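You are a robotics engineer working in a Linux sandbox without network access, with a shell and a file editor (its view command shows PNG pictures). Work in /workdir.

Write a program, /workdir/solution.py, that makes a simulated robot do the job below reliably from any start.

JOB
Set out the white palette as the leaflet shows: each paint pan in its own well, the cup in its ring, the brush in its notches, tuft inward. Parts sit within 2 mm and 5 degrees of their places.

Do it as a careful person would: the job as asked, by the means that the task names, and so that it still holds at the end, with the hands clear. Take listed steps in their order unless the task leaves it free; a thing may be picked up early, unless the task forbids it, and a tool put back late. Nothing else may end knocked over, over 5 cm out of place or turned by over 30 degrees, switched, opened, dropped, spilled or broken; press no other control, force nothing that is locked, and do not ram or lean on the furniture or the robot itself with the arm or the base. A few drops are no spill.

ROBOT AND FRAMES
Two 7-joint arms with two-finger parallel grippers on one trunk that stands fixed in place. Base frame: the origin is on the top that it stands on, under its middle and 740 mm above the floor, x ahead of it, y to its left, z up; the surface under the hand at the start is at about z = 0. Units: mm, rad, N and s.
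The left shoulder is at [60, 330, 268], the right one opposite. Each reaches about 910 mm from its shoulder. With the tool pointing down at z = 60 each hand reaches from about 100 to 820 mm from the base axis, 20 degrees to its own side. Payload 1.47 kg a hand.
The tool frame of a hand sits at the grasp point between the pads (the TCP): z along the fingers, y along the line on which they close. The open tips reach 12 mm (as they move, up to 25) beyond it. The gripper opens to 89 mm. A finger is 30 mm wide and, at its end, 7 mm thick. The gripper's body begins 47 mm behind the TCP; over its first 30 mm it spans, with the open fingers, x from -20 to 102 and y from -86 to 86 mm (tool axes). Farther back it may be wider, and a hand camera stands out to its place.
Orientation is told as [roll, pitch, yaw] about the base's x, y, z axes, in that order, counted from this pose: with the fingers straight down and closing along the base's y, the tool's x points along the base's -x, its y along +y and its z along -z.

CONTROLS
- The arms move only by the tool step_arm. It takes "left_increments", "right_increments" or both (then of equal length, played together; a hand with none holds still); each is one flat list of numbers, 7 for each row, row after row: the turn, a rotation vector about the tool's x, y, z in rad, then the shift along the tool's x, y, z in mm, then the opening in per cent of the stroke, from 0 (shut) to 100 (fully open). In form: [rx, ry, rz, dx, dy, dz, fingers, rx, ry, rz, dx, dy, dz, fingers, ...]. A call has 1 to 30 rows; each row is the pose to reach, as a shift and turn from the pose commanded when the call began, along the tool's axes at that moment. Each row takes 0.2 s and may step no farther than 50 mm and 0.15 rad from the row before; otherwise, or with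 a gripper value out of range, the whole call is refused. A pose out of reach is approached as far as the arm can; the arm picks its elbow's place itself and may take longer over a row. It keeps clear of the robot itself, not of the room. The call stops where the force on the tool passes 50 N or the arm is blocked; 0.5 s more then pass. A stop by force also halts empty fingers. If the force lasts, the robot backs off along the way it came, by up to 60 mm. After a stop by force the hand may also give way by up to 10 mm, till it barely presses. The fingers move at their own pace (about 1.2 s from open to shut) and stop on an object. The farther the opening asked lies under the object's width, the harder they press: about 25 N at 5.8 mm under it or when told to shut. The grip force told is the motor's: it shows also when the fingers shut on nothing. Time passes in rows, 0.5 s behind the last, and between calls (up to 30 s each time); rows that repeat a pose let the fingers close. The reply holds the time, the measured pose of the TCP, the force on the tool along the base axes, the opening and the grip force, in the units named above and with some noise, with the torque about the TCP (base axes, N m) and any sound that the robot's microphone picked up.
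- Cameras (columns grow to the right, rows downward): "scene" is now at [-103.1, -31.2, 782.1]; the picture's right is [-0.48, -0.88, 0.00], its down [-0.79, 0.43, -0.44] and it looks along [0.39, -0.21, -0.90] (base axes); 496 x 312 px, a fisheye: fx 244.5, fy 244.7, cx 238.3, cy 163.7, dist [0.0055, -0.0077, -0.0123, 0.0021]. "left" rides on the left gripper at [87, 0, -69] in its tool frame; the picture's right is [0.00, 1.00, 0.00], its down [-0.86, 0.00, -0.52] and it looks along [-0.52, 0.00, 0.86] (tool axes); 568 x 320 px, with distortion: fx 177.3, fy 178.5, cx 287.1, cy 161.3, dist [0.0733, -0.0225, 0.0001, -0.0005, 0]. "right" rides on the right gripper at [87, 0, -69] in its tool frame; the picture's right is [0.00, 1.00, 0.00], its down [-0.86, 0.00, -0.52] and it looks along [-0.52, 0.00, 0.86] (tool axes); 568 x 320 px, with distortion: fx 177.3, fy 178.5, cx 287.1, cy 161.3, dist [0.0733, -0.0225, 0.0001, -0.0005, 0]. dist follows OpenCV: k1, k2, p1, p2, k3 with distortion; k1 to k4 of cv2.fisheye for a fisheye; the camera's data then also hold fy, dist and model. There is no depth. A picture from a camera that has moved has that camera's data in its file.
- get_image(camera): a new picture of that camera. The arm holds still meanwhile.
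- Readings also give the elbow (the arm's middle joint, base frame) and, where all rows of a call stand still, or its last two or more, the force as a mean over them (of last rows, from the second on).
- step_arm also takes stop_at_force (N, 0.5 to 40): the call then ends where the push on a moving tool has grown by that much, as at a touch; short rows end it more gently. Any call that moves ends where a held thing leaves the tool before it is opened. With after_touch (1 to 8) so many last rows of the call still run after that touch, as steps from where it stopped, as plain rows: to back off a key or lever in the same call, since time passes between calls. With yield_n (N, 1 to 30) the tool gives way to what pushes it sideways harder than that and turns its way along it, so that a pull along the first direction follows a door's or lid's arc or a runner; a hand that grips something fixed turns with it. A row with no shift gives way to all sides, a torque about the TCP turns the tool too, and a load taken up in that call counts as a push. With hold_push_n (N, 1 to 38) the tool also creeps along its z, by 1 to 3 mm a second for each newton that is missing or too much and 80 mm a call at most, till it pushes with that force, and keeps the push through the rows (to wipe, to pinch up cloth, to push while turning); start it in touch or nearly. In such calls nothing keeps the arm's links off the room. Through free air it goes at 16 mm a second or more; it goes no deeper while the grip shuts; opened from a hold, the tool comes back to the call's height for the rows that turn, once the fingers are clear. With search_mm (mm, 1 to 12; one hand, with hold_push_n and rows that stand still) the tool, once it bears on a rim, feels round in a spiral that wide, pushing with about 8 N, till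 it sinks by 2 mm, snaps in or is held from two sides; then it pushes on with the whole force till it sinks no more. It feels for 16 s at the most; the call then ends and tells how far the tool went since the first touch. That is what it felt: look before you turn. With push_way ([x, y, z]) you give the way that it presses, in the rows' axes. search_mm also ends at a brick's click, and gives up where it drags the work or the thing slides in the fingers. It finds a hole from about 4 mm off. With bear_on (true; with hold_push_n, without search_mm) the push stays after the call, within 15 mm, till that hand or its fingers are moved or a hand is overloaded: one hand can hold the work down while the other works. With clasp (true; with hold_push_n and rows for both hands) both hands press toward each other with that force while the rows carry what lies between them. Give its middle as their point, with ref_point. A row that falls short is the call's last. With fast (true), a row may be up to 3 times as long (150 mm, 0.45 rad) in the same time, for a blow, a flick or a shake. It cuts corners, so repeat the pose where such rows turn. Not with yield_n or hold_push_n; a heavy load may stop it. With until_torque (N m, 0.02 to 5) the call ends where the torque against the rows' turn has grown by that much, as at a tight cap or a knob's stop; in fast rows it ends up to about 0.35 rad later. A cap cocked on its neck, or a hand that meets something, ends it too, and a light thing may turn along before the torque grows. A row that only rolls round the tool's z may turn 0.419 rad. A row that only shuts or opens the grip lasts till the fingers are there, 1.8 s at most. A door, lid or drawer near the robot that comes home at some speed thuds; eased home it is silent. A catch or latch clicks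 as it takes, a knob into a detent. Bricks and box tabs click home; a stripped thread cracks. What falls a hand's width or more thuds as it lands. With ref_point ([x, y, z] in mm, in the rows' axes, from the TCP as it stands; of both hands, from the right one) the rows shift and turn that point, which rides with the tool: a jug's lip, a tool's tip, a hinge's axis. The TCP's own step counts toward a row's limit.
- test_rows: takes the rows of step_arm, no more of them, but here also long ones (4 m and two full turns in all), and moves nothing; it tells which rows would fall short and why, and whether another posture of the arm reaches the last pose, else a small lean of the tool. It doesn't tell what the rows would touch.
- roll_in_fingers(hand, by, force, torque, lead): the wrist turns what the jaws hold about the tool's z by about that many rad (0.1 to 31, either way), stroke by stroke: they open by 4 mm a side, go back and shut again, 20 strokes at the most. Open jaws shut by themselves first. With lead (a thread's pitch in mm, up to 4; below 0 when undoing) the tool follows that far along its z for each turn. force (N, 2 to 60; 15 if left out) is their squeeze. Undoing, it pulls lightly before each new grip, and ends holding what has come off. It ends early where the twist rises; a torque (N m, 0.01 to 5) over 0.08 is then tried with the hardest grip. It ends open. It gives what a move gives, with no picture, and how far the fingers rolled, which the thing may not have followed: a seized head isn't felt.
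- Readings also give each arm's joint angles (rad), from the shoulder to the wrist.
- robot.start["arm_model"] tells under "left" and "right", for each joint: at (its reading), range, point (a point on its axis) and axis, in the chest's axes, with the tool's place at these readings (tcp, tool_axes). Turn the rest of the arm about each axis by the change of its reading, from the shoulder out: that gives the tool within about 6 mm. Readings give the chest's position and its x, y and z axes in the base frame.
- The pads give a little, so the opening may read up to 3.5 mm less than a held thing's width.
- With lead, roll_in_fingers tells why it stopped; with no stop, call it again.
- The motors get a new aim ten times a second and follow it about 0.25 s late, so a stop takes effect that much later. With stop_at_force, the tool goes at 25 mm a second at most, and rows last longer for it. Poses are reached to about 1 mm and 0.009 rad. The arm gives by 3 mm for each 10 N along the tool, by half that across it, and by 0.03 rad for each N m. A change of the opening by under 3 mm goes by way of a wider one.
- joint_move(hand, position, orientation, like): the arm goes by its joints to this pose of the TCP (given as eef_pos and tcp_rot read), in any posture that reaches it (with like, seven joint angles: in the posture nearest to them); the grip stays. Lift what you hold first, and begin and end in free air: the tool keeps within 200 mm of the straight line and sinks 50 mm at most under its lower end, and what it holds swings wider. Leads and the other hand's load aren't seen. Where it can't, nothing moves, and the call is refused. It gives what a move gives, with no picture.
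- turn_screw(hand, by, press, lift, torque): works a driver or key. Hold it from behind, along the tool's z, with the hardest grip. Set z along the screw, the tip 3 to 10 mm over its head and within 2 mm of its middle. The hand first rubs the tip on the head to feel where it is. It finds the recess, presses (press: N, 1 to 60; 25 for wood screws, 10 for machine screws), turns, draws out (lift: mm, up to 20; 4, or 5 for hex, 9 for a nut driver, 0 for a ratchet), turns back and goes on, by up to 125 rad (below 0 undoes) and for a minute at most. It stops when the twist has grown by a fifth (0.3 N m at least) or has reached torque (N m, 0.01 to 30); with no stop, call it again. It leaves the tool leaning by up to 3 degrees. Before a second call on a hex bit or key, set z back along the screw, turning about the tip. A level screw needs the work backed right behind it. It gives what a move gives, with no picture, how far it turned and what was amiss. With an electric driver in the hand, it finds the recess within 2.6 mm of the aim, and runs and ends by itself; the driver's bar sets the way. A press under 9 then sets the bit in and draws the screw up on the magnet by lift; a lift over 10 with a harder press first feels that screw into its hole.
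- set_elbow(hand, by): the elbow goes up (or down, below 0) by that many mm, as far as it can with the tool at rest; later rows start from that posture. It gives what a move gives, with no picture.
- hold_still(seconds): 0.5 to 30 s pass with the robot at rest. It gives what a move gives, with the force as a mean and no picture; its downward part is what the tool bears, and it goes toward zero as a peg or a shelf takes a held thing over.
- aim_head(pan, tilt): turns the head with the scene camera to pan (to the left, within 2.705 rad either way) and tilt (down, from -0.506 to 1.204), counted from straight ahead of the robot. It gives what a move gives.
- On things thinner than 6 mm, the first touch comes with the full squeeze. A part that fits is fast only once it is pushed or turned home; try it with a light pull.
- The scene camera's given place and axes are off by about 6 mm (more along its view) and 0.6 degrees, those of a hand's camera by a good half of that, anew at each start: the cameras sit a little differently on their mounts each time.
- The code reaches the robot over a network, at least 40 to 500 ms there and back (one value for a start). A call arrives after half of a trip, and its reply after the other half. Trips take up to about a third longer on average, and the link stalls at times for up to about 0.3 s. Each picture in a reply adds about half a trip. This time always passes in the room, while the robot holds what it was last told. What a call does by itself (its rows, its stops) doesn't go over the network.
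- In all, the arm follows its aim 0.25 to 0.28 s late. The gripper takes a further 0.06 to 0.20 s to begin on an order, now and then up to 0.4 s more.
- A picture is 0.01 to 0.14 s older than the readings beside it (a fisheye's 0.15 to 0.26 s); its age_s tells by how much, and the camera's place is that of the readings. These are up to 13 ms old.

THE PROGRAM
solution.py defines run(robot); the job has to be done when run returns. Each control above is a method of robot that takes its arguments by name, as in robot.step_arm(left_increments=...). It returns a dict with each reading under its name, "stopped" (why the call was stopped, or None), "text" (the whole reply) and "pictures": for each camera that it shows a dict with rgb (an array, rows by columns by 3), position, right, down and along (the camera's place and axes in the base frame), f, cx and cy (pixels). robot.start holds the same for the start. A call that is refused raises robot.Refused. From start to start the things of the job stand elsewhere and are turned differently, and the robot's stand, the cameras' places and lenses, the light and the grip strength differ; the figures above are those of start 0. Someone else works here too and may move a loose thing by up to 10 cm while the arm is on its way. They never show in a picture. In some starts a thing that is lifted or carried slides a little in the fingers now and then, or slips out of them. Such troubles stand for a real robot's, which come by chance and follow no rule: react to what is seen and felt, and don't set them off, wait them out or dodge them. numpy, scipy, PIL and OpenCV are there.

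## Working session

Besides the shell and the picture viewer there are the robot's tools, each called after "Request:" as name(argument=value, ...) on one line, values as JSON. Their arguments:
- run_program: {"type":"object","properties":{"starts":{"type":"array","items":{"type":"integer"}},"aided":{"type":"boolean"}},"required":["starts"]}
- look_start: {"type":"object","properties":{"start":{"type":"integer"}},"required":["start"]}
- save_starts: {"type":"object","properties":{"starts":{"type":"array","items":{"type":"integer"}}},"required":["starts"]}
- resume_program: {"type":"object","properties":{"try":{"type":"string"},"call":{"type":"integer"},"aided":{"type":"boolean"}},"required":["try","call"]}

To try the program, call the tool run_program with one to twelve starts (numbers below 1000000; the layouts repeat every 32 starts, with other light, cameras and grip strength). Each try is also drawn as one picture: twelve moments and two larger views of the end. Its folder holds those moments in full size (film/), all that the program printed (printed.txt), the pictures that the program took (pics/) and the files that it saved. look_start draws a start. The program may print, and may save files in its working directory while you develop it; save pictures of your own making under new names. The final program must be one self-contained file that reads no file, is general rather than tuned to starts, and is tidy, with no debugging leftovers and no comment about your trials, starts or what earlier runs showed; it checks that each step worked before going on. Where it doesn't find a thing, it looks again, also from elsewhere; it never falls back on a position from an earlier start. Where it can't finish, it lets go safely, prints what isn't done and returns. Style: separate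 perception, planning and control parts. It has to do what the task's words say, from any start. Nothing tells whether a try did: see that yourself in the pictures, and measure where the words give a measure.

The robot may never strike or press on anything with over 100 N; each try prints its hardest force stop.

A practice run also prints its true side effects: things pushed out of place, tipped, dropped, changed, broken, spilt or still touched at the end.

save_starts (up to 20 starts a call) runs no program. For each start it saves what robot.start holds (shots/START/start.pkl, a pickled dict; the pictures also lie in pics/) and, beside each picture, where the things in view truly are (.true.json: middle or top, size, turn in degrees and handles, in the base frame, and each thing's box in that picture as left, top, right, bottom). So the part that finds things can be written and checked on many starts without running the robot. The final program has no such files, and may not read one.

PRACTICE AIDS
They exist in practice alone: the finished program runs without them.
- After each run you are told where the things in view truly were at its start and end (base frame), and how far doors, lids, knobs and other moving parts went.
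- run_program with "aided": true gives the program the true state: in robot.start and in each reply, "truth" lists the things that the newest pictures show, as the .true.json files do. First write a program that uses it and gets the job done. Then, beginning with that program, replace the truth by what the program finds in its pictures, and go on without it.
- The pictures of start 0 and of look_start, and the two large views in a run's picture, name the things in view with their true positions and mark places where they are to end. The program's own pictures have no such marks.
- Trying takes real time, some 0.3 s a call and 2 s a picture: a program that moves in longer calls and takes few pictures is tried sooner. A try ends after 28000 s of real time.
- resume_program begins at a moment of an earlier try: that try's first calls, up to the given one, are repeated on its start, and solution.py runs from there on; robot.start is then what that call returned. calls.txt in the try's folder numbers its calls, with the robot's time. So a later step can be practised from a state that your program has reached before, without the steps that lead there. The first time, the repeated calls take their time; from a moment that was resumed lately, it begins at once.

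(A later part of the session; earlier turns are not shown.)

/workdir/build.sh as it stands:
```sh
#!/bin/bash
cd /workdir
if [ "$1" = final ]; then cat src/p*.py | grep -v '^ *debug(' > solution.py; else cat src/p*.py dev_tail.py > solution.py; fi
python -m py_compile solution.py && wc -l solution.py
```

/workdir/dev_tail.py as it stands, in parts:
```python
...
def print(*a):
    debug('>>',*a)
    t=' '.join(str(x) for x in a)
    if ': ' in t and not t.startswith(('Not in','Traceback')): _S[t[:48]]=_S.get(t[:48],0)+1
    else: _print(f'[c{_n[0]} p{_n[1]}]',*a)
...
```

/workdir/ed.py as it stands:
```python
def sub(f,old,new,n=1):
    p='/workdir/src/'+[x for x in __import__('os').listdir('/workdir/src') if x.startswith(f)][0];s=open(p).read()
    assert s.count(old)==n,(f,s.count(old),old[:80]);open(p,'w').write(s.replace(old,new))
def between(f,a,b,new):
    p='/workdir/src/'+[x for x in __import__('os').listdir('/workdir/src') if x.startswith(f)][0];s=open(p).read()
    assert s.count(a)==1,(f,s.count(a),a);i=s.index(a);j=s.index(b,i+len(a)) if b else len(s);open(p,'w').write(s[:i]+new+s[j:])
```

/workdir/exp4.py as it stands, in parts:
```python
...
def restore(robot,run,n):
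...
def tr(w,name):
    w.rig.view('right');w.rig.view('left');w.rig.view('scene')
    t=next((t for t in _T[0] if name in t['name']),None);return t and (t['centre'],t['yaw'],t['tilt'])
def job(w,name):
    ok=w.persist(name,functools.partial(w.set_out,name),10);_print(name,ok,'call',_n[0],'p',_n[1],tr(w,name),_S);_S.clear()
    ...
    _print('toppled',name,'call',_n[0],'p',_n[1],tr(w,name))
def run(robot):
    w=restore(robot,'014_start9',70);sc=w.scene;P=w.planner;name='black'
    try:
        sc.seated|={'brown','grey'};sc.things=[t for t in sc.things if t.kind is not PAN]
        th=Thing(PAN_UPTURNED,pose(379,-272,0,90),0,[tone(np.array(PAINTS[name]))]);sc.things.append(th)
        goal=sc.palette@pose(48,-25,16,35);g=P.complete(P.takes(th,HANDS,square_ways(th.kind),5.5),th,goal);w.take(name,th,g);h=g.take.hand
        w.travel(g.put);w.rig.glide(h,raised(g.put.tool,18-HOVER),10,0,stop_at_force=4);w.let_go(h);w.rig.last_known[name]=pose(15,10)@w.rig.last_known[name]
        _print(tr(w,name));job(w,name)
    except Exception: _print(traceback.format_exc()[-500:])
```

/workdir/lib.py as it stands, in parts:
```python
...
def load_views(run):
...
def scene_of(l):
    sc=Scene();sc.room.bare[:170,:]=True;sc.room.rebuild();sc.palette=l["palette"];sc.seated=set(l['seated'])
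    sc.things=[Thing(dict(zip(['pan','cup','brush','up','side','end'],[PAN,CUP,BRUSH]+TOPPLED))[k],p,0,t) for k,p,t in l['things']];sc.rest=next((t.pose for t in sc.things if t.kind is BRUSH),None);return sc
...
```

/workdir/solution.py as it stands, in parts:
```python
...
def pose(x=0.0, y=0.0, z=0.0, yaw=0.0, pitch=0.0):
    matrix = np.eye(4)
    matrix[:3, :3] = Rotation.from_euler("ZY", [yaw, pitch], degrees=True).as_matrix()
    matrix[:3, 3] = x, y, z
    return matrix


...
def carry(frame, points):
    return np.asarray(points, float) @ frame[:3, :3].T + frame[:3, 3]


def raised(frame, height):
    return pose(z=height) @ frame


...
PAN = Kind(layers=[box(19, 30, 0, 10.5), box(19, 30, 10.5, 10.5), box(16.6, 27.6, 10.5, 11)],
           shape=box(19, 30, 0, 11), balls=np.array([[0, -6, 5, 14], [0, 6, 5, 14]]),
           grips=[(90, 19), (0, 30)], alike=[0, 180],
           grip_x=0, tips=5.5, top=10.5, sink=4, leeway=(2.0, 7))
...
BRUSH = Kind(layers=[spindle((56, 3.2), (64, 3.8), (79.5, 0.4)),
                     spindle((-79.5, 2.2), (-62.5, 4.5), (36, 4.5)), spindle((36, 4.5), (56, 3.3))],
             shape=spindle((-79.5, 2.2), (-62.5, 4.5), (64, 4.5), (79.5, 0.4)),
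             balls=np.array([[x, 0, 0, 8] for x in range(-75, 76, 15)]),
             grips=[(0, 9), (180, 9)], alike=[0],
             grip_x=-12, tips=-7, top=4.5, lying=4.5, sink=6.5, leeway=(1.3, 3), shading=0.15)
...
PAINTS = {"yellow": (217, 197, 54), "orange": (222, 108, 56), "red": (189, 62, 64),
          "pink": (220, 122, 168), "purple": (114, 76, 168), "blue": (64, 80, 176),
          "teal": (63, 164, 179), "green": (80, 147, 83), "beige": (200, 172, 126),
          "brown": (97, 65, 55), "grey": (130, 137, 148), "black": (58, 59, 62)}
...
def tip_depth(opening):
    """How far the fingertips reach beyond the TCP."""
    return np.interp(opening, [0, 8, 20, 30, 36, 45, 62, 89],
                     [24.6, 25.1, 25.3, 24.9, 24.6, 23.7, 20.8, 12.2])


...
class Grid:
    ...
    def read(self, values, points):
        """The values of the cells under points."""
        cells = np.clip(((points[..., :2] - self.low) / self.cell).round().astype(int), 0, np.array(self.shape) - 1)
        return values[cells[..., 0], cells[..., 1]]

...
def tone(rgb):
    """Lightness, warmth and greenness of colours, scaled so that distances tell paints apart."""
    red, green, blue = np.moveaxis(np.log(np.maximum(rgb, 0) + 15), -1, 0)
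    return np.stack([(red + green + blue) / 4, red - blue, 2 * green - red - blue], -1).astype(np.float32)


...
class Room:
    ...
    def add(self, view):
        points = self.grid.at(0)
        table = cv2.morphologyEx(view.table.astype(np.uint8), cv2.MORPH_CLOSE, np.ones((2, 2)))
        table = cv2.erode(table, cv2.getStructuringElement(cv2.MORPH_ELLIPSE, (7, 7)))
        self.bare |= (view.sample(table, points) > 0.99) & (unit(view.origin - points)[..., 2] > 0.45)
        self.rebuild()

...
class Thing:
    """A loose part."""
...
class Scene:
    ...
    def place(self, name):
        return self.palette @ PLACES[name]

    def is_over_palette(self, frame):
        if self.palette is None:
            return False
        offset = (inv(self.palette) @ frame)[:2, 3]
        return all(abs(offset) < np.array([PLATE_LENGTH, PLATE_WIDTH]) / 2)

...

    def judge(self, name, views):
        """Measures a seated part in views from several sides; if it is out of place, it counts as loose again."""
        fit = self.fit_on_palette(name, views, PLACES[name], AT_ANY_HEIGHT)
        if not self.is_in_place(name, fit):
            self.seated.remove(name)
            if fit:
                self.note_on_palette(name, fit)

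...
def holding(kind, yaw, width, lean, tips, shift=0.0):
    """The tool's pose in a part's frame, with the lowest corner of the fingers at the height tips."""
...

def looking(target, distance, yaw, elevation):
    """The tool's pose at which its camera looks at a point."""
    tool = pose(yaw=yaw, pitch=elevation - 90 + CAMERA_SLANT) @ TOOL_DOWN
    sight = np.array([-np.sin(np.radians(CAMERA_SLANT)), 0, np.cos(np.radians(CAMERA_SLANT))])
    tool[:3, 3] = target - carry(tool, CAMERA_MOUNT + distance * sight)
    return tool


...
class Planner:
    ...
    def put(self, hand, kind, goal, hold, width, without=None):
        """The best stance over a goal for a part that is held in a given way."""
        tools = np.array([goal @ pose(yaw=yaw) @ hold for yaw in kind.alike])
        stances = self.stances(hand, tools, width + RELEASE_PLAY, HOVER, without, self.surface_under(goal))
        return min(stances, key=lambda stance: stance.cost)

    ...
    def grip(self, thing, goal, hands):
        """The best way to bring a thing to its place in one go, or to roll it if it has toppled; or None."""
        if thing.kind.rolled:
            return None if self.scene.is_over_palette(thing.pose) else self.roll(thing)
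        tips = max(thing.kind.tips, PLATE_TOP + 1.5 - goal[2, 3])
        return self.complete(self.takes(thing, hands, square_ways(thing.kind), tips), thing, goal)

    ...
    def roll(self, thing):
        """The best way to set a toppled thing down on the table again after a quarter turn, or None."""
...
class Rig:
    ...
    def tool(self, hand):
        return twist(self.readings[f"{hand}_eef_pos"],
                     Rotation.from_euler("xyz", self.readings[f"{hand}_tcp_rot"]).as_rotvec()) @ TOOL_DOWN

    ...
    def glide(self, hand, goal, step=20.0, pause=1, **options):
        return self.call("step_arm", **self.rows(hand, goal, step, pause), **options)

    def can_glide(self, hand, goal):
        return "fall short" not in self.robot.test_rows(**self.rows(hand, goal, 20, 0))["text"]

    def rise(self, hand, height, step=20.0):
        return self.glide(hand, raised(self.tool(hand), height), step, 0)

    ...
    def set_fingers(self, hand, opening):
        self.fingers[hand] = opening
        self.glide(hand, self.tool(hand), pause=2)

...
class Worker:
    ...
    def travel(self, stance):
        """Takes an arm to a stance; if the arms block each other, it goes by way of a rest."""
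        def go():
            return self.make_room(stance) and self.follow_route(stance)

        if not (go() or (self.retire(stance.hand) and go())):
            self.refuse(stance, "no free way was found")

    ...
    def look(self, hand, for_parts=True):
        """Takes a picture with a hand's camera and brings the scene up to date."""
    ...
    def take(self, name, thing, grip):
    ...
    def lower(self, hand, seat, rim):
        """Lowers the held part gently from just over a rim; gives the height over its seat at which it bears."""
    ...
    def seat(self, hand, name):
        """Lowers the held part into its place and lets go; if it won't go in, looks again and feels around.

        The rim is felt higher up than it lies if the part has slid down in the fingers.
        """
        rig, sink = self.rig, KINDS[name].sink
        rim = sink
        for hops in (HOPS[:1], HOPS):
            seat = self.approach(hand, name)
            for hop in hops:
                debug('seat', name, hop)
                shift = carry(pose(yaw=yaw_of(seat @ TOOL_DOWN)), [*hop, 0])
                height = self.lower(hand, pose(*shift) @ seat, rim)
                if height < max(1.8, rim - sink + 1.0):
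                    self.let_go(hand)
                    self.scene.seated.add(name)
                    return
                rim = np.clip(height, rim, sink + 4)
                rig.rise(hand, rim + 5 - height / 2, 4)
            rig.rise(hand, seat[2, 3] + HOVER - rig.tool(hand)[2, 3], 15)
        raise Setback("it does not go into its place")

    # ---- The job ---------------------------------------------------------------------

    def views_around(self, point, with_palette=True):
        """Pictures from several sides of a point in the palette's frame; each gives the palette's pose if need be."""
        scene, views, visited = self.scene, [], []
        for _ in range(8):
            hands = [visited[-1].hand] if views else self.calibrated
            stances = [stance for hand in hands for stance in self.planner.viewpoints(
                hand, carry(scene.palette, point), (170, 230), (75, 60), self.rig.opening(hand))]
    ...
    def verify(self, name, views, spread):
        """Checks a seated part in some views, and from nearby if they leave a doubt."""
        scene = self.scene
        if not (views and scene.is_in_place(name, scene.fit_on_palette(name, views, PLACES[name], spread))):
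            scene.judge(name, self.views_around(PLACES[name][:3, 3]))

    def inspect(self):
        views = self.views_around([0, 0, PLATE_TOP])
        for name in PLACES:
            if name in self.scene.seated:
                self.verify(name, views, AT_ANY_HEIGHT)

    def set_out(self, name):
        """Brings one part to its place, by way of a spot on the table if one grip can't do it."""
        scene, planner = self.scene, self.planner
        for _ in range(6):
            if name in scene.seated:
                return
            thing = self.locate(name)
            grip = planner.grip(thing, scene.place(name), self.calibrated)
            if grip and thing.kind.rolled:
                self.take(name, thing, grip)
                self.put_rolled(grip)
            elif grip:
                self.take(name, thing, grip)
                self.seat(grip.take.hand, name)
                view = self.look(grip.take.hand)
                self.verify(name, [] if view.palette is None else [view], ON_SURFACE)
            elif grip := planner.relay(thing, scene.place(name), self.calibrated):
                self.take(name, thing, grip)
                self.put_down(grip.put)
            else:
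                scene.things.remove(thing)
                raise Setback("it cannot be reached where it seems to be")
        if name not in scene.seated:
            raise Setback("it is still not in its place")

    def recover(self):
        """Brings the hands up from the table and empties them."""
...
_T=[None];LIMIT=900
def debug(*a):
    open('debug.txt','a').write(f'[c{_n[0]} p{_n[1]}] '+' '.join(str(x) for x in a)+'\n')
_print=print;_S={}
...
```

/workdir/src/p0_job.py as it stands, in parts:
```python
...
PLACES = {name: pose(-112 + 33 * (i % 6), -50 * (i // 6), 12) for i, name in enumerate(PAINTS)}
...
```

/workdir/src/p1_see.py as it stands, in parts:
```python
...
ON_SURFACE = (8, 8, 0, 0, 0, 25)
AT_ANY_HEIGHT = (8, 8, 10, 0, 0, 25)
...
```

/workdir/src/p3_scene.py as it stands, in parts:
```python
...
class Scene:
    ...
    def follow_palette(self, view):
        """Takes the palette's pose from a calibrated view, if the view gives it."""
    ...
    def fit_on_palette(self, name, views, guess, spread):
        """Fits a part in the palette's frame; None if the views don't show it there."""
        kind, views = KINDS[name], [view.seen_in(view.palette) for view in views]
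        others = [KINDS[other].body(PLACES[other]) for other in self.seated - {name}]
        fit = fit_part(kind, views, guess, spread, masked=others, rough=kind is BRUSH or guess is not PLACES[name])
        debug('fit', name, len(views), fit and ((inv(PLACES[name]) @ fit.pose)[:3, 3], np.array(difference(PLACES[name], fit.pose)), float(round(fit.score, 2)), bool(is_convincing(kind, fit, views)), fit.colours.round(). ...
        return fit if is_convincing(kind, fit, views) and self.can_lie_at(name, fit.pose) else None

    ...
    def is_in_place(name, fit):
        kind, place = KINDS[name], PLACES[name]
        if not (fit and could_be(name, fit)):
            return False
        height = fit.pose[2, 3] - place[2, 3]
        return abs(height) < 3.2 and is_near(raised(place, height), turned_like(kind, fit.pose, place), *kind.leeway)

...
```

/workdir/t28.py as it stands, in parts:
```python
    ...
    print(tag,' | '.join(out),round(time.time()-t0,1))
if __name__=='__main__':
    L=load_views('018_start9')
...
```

View /workdir/v/a.png

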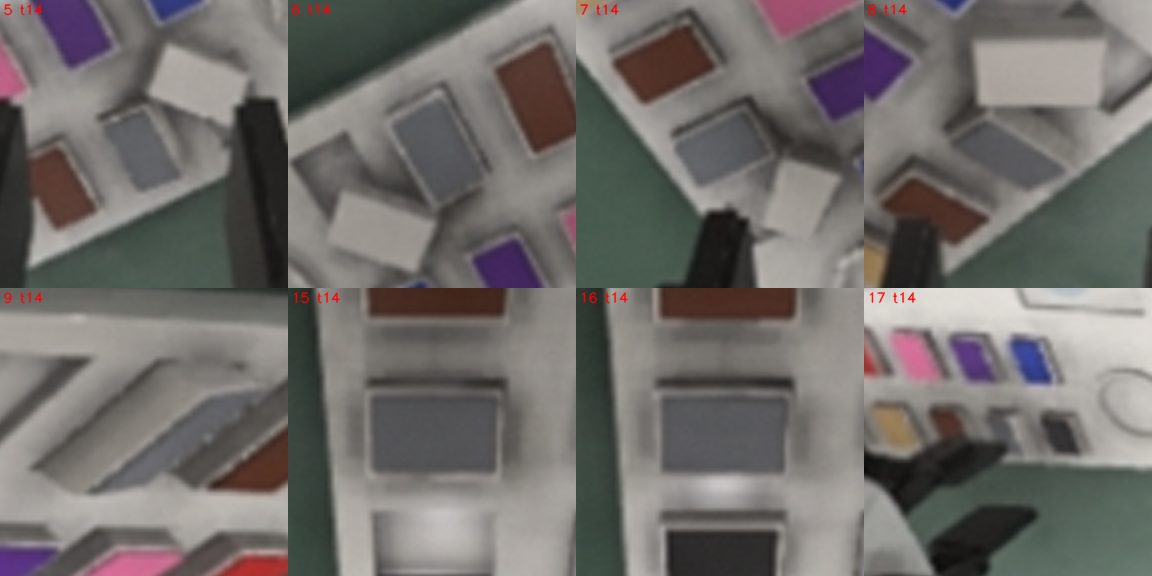

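```bash
cd /workdir && cat > t32.py <<'E'
from lib import *
L=load_views('022_start9')
def prep(L,ns,sc):
    vs=[]
    for n in ns:
        v=L[n]['v'];sc.follow_palette(v)
        if v.palette is not None: vs.append(v)
    return vs
def rep(sc,name,vs,sp):
    f=sc.fit_on_palette(name,vs,PLACES[name],sp)
    if not f: return 'None'
    r=inv(PLACES[name])@f.pose;rv=np.degrees(Rotation.from_matrix(r[:3,:3]).as_rotvec())
    return f"{r[:3,3].round(1)} {rv.round(0)} {'IN' if sc.is_in_place(name,f) else 'out'}"
TILT=(8,8,10,15,15,25)
if __name__=='__main__':
  sc=scene_of(L[16]);sc.things=[]
  for ns in ([15],[16],[5,6,7],[6,7,16],[4,6,16]):
    vs=prep(L,ns,sc)
    for name in ('grey','brown','purple'):
        print(ns,len(vs),name,rep(sc,name,vs,ON_SURFACE if len(ns)==1 else AT_ANY_HEIGHT),' | tilt:',rep(sc,name,vs,TILT if len(ns)>1 else (8,8,0,15,15,25)))
E
python t32.py
```

```text
[15] 1 grey [-0.3  1.4  0. ] [ 0.  0. -0.] IN  | tilt: [0.1 0.7 0. ] [-4. -2. -2.] IN
[15] 1 brown [0.1 0.5 0. ] [0. 0. 0.] IN  | tilt: [-0.7  0.4  0. ] [-1.  4. -0.] IN
[15] 1 purple [-0.6 -0.7  0. ] [0. 0. 0.] IN  | tilt: [-0.5 -1.1  0. ] [-2. -0. -0.] IN
[16] 1 grey [-0.2  0.5  0. ] [0. 0. 0.] IN  | tilt: [0.2 0.2 0. ] [-4. -3. -1.] IN
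[16] 1 brown [-0.1  0.4  0. ] [ 0.  0. -0.] IN  | tilt: [-0.9  0.8  0. ] [2. 4. 0.] IN
[16] 1 purple [-0.8 -0.7  0. ] [0. 0. 1.] IN  | tilt: [-0.7 -1.1  0. ] [-2. -1. -0.] IN
[5, 6, 7] 3 grey [ 0.2 -0.1 -0.4] [0. 0. 0.] IN  | tilt: [ 1.2  1.8 -1.5] [11. -3.  2.] out
[5, 6, 7] 3 brown [ 0.6  0.2 -1.2] [ 0.  0. -1.] IN  | tilt: [ 0.1  0.4 -1.1] [ 1.  3. -0.] IN
[5, 6, 7] 3 purple [-0.1  0.  -1.6] [ 0.  0. -0.] IN  | tilt: [ 0.1  0.3 -1.4] [ 3. -1.  0.] IN
[6, 7, 16] 3 grey [ 0.2  0.3 -1.1] [ 0.  0. -0.] IN  | tilt: [ 0.5  1.2 -0.7] [ 7. -3.  2.] out
[6, 7, 16] 3 brown [ 0.2  0.3 -0.8] [ 0.  0. -0.] IN  | tilt: [-0.7  0.7 -0.8] [2. 5. 0.] IN
[6, 7, 16] 3 purple [-0.1 -0.1 -1.8] [0. 0. 1.] IN  | tilt: [ 0.   0.  -1.8] [ 0. -1.  1.] IN
[4, 6, 16] 3 grey [ 0.4  0.8 -1.8] [ 0.  0. -0.] IN  | tilt: [ 1.1  0.6 -2. ] [-4. -5. -1.] IN
[4, 6, 16] 3 brown [ 0.3  0.5 -1.7] [ 0.  0. -0.] IN  | tilt: [-0.5  0.6 -1.9] [1. 5. 0.] IN
[4, 6, 16] 3 purple [ 0.2  0.2 -2.7] [0. 0. 1.] IN  | tilt: [ 0.5  0.1 -2.3] [-0. -3.  1.] IN
```

```bash
cd /workdir && cat > e11.py <<'E'
from ed import *
sub('p4','''        if thing.kind.rolled:
            return None if self.scene.is_over_palette(thing.pose) else self.roll(thing)
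''','''        if thing.kind is not BRUSH and self.scene.is_over_palette(thing.pose):
            return None     # it may lie tilted there, and has to be set on the table first
        if thing.kind.rolled:
            return self.roll(thing)
''')
sub('p4','''def looking(target,''','''def touching(tool, point):
    """A tool's pose shifted so that the lowest part of its shut fingertips rests on a point."""
    tips = carry(tool, [(x, 0, tip_depth(0)) for x in (-15, 15)])
    height = tips[:, 2].min()
    return pose(*(point - [*tips[tips[:, 2] < height + 2, :2].mean(axis=0), height])) @ tool


def looking(target,''')
sub('p5','''        """Lowers the held part into its place and lets go; if it won't go in, looks again and feels around.

        The rim is felt higher up than it lies if the part has slid down in the fingers.
        """''','''        """Lowers the held part into its place and lets go; tells whether it went in just as expected.

        If it won't go in, the hand looks again and feels around. The rim seems to be higher than it is
        if the part has slid down in the fingers.
        """''')
sub('p5','''                    self.scene.seated.add(name)
                    return
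''','''                    self.scene.seated.add(name)
                    return abs(height) < 0.7 and rim < sink + 0.8
''')
sub('p5','''    # ---- The job''','''    def feel(self, hand, name):
        """Feels with shut fingers whether a pan lies flat in its well; if it doesn't, it counts as loose again."""
        rig, scene = self.rig, self.scene
        hover, opening = rig.tool(hand), rig.fingers[hand]
        touch = touching(hover, carry(scene.place(name), [0, 0, PAN.shape[:, 2].max()]))
        rig.set_fingers(hand, 0)
        if rig.can_glide(hand, touch) and rig.glide(hand, raised(touch, 9), 10, stop_at_force=4):
            height = self.lower(hand, touch, PAN.sink)
            debug('felt', name, height)
            if height > 1.2:
                scene.unseat(name, raised(PLACES[name], PAN.sink / 2))
        rig.rise(hand, hover[2, 3] - rig.tool(hand)[2, 3], 15)
        rig.set_fingers(hand, opening)

    # ---- The job''')
sub('p5','''                self.seat(grip.take.hand, name)
                view = self.look(grip.take.hand)
''','''                is_sure = self.seat(grip.take.hand, name)
                view = self.look(grip.take.hand)
                if name in PAINTS and not is_sure:
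                    self.feel(grip.take.hand, name)
''')
sub('p5','''        if not (views and scene.is_in_place(name, scene.fit_on_palette(name, views, PLACES[name], spread))):
            scene.judge''','''        if name not in scene.seated:
            return
        if not (views and scene.is_in_place(name, scene.fit_on_palette(name, views, PLACES[name], spread))):
            scene.judge''')
sub('p5','''            if name in self.scene.seated:
                self.verify(name, views, AT_ANY_HEIGHT)''','''            self.verify(name, views, AT_ANY_HEIGHT)''')
sub('p3','''    def judge(self, name, views):''','''    def unseat(self, name, frame):
        """Notes a pan as lying loose at a pose in the palette's frame."""
        self.seated.remove(name)
        self.things.append(Thing(PAN, self.palette @ frame, 0, [tone(np.array(PAINTS[name]))]))

    def judge(self, name, views):''')
E
python e11.py && python - <<'E'
s=open('/workdir/exp4.py').read()
s=s[:s.index('def run(robot):')]+'''def run(robot):
    w=restore(robot,'014_start9',70);sc=w.scene;P=w.planner
    try:
        sc.seated|={'brown','grey'};sc.things=[t for t in sc.things if t.kind is not PAN]
        for name,hand,lean,yaw,wd in [('yellow','left',0,0,30),('teal','left',35,90,19),('orange','left',-25,0,30),('blue','right',12,0,30),('pink','right',55,0,30),('beige','right',0,90,19),('grey','right',0,0,30)]:
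            st=P.put(hand,PAN,sc.place(name),holding(PAN,yaw,wd,lean,5.5),wd)
            if st.cost==np.inf: continue
            w.rig.set_fingers(hand,wd+6);w.travel(st);w.look(hand,False);w.feel(hand,name);debug(name,hand,lean,name in sc.seated,(lambda t:t and t['tilt'])(next((t for t in _T[0] if name in t['name']),None)))
        _print(tr(w,'grey'));job(w,'grey')
    except Exception: _print(traceback.format_exc()[-500:])
'''
open('/workdir/exp4.py','w').write(s)
E
./build.sh && cat exp4.py >> solution.py
```

```text
2170 solution.py
```

Request:
resume_program(try="021_start9", call=691, aided=true)

```text
start 9: the program ran to its end; ended at 1359 s after 128 calls; force stops 0; side effects: none; picture: runs/023_start9/film.png
truly, at the start (base frame, mm): watercolour palette middle [278.0, 82.0, 15.0], turned -93.0 degrees; yellow paint pan middle [124.0, 18.0, 6.0], turned -158.0 degrees; orange paint pan middle [213.0, 370.0, 6.0], turned -99.0 degrees; red paint pan middle [149.0, -256.0, 6.0], turned -173.0 degrees; pink paint pan middle [280.0, 286.0, 6.0], turned 50.0 degrees; purple paint pan middle [234.0, -286.0, 6.0], turned -162.0 degrees; blue paint pan middle [139.0, 119.0, 6.0], turned -152.0 degrees; teal paint pan middle [164.0, -94.0, 6.0], turned 75.0 degrees; green paint pan middle [288.0, -118.0, 6.0], turned -110.0 degrees; beige paint pan middle [227.0, 448.0, 6.0], turned -69.0 degrees; brown paint pan middle [108.0, 184.0, 6.0], turned -59.0 degrees; grey paint pan middle [163.0, 225.0, 6.0], turned 168.0 degrees; black paint pan middle [336.0, -176.0, 6.0], turned -58.0 degrees; small water cup middle [370.0, 290.0, 17.0], turned 177.0 degrees; watercolour brush middle [411.0, -103.0, 15.0], turned -5.0 degrees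; brush rest middle [409.0, -118.0, 9.0], turned -95.0 degrees
truly, at the end (base frame, mm): watercolour palette middle [278.0, 82.0, 15.0], turned -93.0 degrees; yellow paint pan middle [283.0, 195.0, 18.0], turned -93.0 degrees; orange paint pan middle [282.0, 161.0, 18.0], turned 87.0 degrees; red paint pan middle [280.0, 129.0, 18.0], turned -93.0 degrees; pink paint pan middle [279.0, 95.0, 18.0], turned 87.0 degrees; purple paint pan middle [277.0, 63.0, 18.0], turned 87.0 degrees; blue paint pan middle [276.0, 29.0, 18.0], turned 87.0 degrees; teal paint pan middle [234.0, 197.0, 18.0], turned -93.0 degrees; green paint pan middle [233.0, 163.0, 18.0], turned 87.0 degrees; beige paint pan middle [230.0, 131.0, 18.0], turned 87.0 degrees; brown paint pan middle [229.0, 97.0, 18.0], turned -93.0 degrees; grey paint pan middle [227.0, 64.0, 18.0], turned 87.0 degrees; black paint pan middle [379.0, -275.0, 6.0], turned -88.0 degrees; small water cup middle [370.0, 290.0, 17.0], turned 177.0 degrees; watercolour brush middle [411.0, -103.0, 15.0], turned -5.0 degrees; brush rest middle [409.0, -118.0, 9.0], turned -95.0 degrees
([227.0, 64.0, 20.0], 87.0, 14)
grey True call 125 p 15 ([227.0, 64.0, 18.0], 87.0, 0) {}
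```

```bash
cd /workdir && sed 's/array//g; s/np.float64//g' runs/023_start9/debug.txt | grep -v "press \[" | cut -c1-130
```

```text
[c11 p1] lower [0.  0.7 0.1]
[c11 p1] felt yellow 0.12541851039223673
[c13 p1] yellow left 0 True 0
[c22 p2] lower [ 0.7 -1.4  0.1]
[c22 p2] felt teal 0.1419542170567567
[c24 p2] teal left 35 True 0
[c33 p3] lower [-0.6  0.1  0.3]
[c33 p3] felt orange 0.2666188997934782
[c35 p3] orange left -25 True 0
[c48 p4] lower [0.4 0.  0.1]
[c48 p4] felt blue 0.10412048953902797
[c50 p4] blue right 12 True 0
[c60 p5] lower [-0.2 -0.4  0.2]
[c60 p5] felt pink 0.23847708903550568
[c62 p5] pink right 55 True 0
[c72 p6] lower [0.1 0.5 0.2]
[c72 p6] felt beige 0.15511076741697138
[c74 p6] beige right 0 True 0
[c83 p7] lower [-0.6 -0.1  4.2]
[c85 p7] pressed [-1.5 -0.2  3.7] 3.6 [0.1, 1.0, 3.9]
[c85 p7] felt grey 3.6700492199836248
[c87 p7] grey right 0 False 15
[c90 p10] TAKE grey [227.8  64.8  14. ] -93 left w 30 lean 0 cost 0.4 1.1 things 3
[c107 p12] TAKE grey [139.5  99.1   0. ] 0 left w 30 lean 0 cost 1.1 0.5 things 3
[c119 p14] seat grey (0, 0)
[c122 p14] lower [ 0.2 -0.1  0.1]
[c125 p15] fit grey 1 (([0.4, 0.3, 0. ]), ([0.5, 0.5]), 0.91, True, [[108, 108, 108], [159, 159, 161], [93, 96, 104]])
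```

```bash
cd /workdir && cat build.sh && wc -l src/*.py && cat dev_tail.py && ls runs | tail -20
```

```text
#!/bin/bash
cd /workdir
if [ "$1" = final ]; then cat src/p*.py | grep -v '^ *debug(' > solution.py; else cat src/p*.py dev_tail.py > solution.py; fi
python -m py_compile solution.py && wc -l solution.py
   189 src/p0_job.py
   374 src/p1_see.py
   128 src/p2_palette.py
   350 src/p3_scene.py
   473 src/p4_plan.py
   601 src/p5_control.py
  2115 total


import pickle, time, traceback
np.set_printoptions(precision=1, suppress=True, linewidth=200)
_n=[0,0]
_T=[None];LIMIT=900
def debug(*a):
    open('debug.txt','a').write(f'[c{_n[0]} p{_n[1]}] '+' '.join(str(x) for x in a)+'\n')
_print=print;_S={}
def print(*a):
    debug('>>',*a)
    t=' '.join(str(x) for x in a)
    if ': ' in t and not t.startswith(('Not in','Traceback')): _S[t[:48]]=_S.get(t[:48],0)+1
    else: _print(f'[c{_n[0]} p{_n[1]}]',*a)
class Rec:
    def __init__(s,r): s.r=r;s.start=r.start;s.Refused=r.Refused
    def __getattr__(s,name):
        def f(**kw):
            _n[0]+=1
            try: rep=getattr(s.r,name)(**kw)
            except s.Refused as e:
                debug('REFUSED',name,str(e)[:30],np.array(kw.get('position',0)),np.round(kw.get('like',0),2).tolist());raise
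            if name=='get_image': _T[0]=rep.get('truth')
            if name=='test_rows':
                if 'every row' not in rep['text'] and LIMIT<9000: debug('TEST',rep['text'][:300])
            elif name!='get_image':
                h=kw.get('hand') or ('left' if 'left_increments' in kw else 'right')
                dq=abs(np.array(kw['like'])-rep[h+'_joint angles']).max() if 'like' in kw else 0
                snd=[l for l in rep['text'].split('\n') if 'sound' in l.lower() or 'heard' in l.lower()]
                open('moves.txt','a').write(f"[c{_n[0]} p{_n[1]}] t{rep['clock']} {name} {h} {rep[h+'_eef_pos']} w{rep[h+'_gripper_width']} F{rep[h+'_ft_force']} q{rep[h+'_joint angles']} dq{dq:.2f} {rep['stopped'] or ''} {snd or ''}\n")
                if dq>.3: debug('POSTURE',h,round(dq,2))
                if snd: debug('SOUND',snd)
                if _n[0]>LIMIT: raise RuntimeError('limit')
                if rep['stopped'] and kw.get('stop_at_force')!=3: debug('STOP',name,h,rep[h+'_eef_pos'],rep['stopped'][:120])
            return rep
        return f
_view=Rig.view
def _logged(self,camera,picture=None):
    v=_view(self,camera,picture);w=_W[0]
    pickle.dump(dict(cam=camera,pic=v.picture,last={k:x for k,x in self.readings.items() if k not in('pictures','arm_model')},lens=v.lens.copy(),load=v.load,held=self.loads.get(camera) and self.loads[camera].pose,
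        palette=w.scene.palette,seated=set(w.scene.seated),things=[(['pan','cup','brush','up','side','end'][([PAN,CUP,BRUSH]+TOPPLED).index(t.kind)],t.pose,t.tones[:]) for t in w.scene.things],call=_n[0],truth=_T[0]),open('views.pkl','ab'))
    _n[1]+=1;return v
Rig.view=_logged
_W=[None]
_take=Worker.take
def _t(self,name,thing,grip):
    debug('TAKE',name,thing.pose[:3,3],round(yaw_of(thing.pose)),grip.take.hand,'w',grip.width,'lean',round(tilt_of(grip.take.tool@TOOL_DOWN)),'cost',round(grip.take.cost,1),round(grip.put.cost,1),'things',len(self.scene.things))
    return _take(self,name,thing,grip)
Worker.take=_t
def run(robot):
    t0=time.process_time();_W[0]=Worker(Rec(robot))
    try: _W[0].work()
    except Exception: print(traceback.format_exc()[-700:])
    sc=_W[0].scene;_print('; '.join(k+(f' x{n}' if n>1 else '') for k,n in _S.items()))
    if sc.palette is not None: print('palette',sc.palette[:2,3],round(yaw_of(sc.palette),1),'cpu',round(time.process_time()-t0),'clock',_W[0].rig.readings['clock'])
012_start1
013_start1
013_start11
013_start4
013_start5
014_start10
014_start15
014_start2
014_start7
014_start8
014_start9
015_start2
016_start2
017_start9
018_start9
019_start9
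020_start9
021_start9
022_start9
023_start9
```

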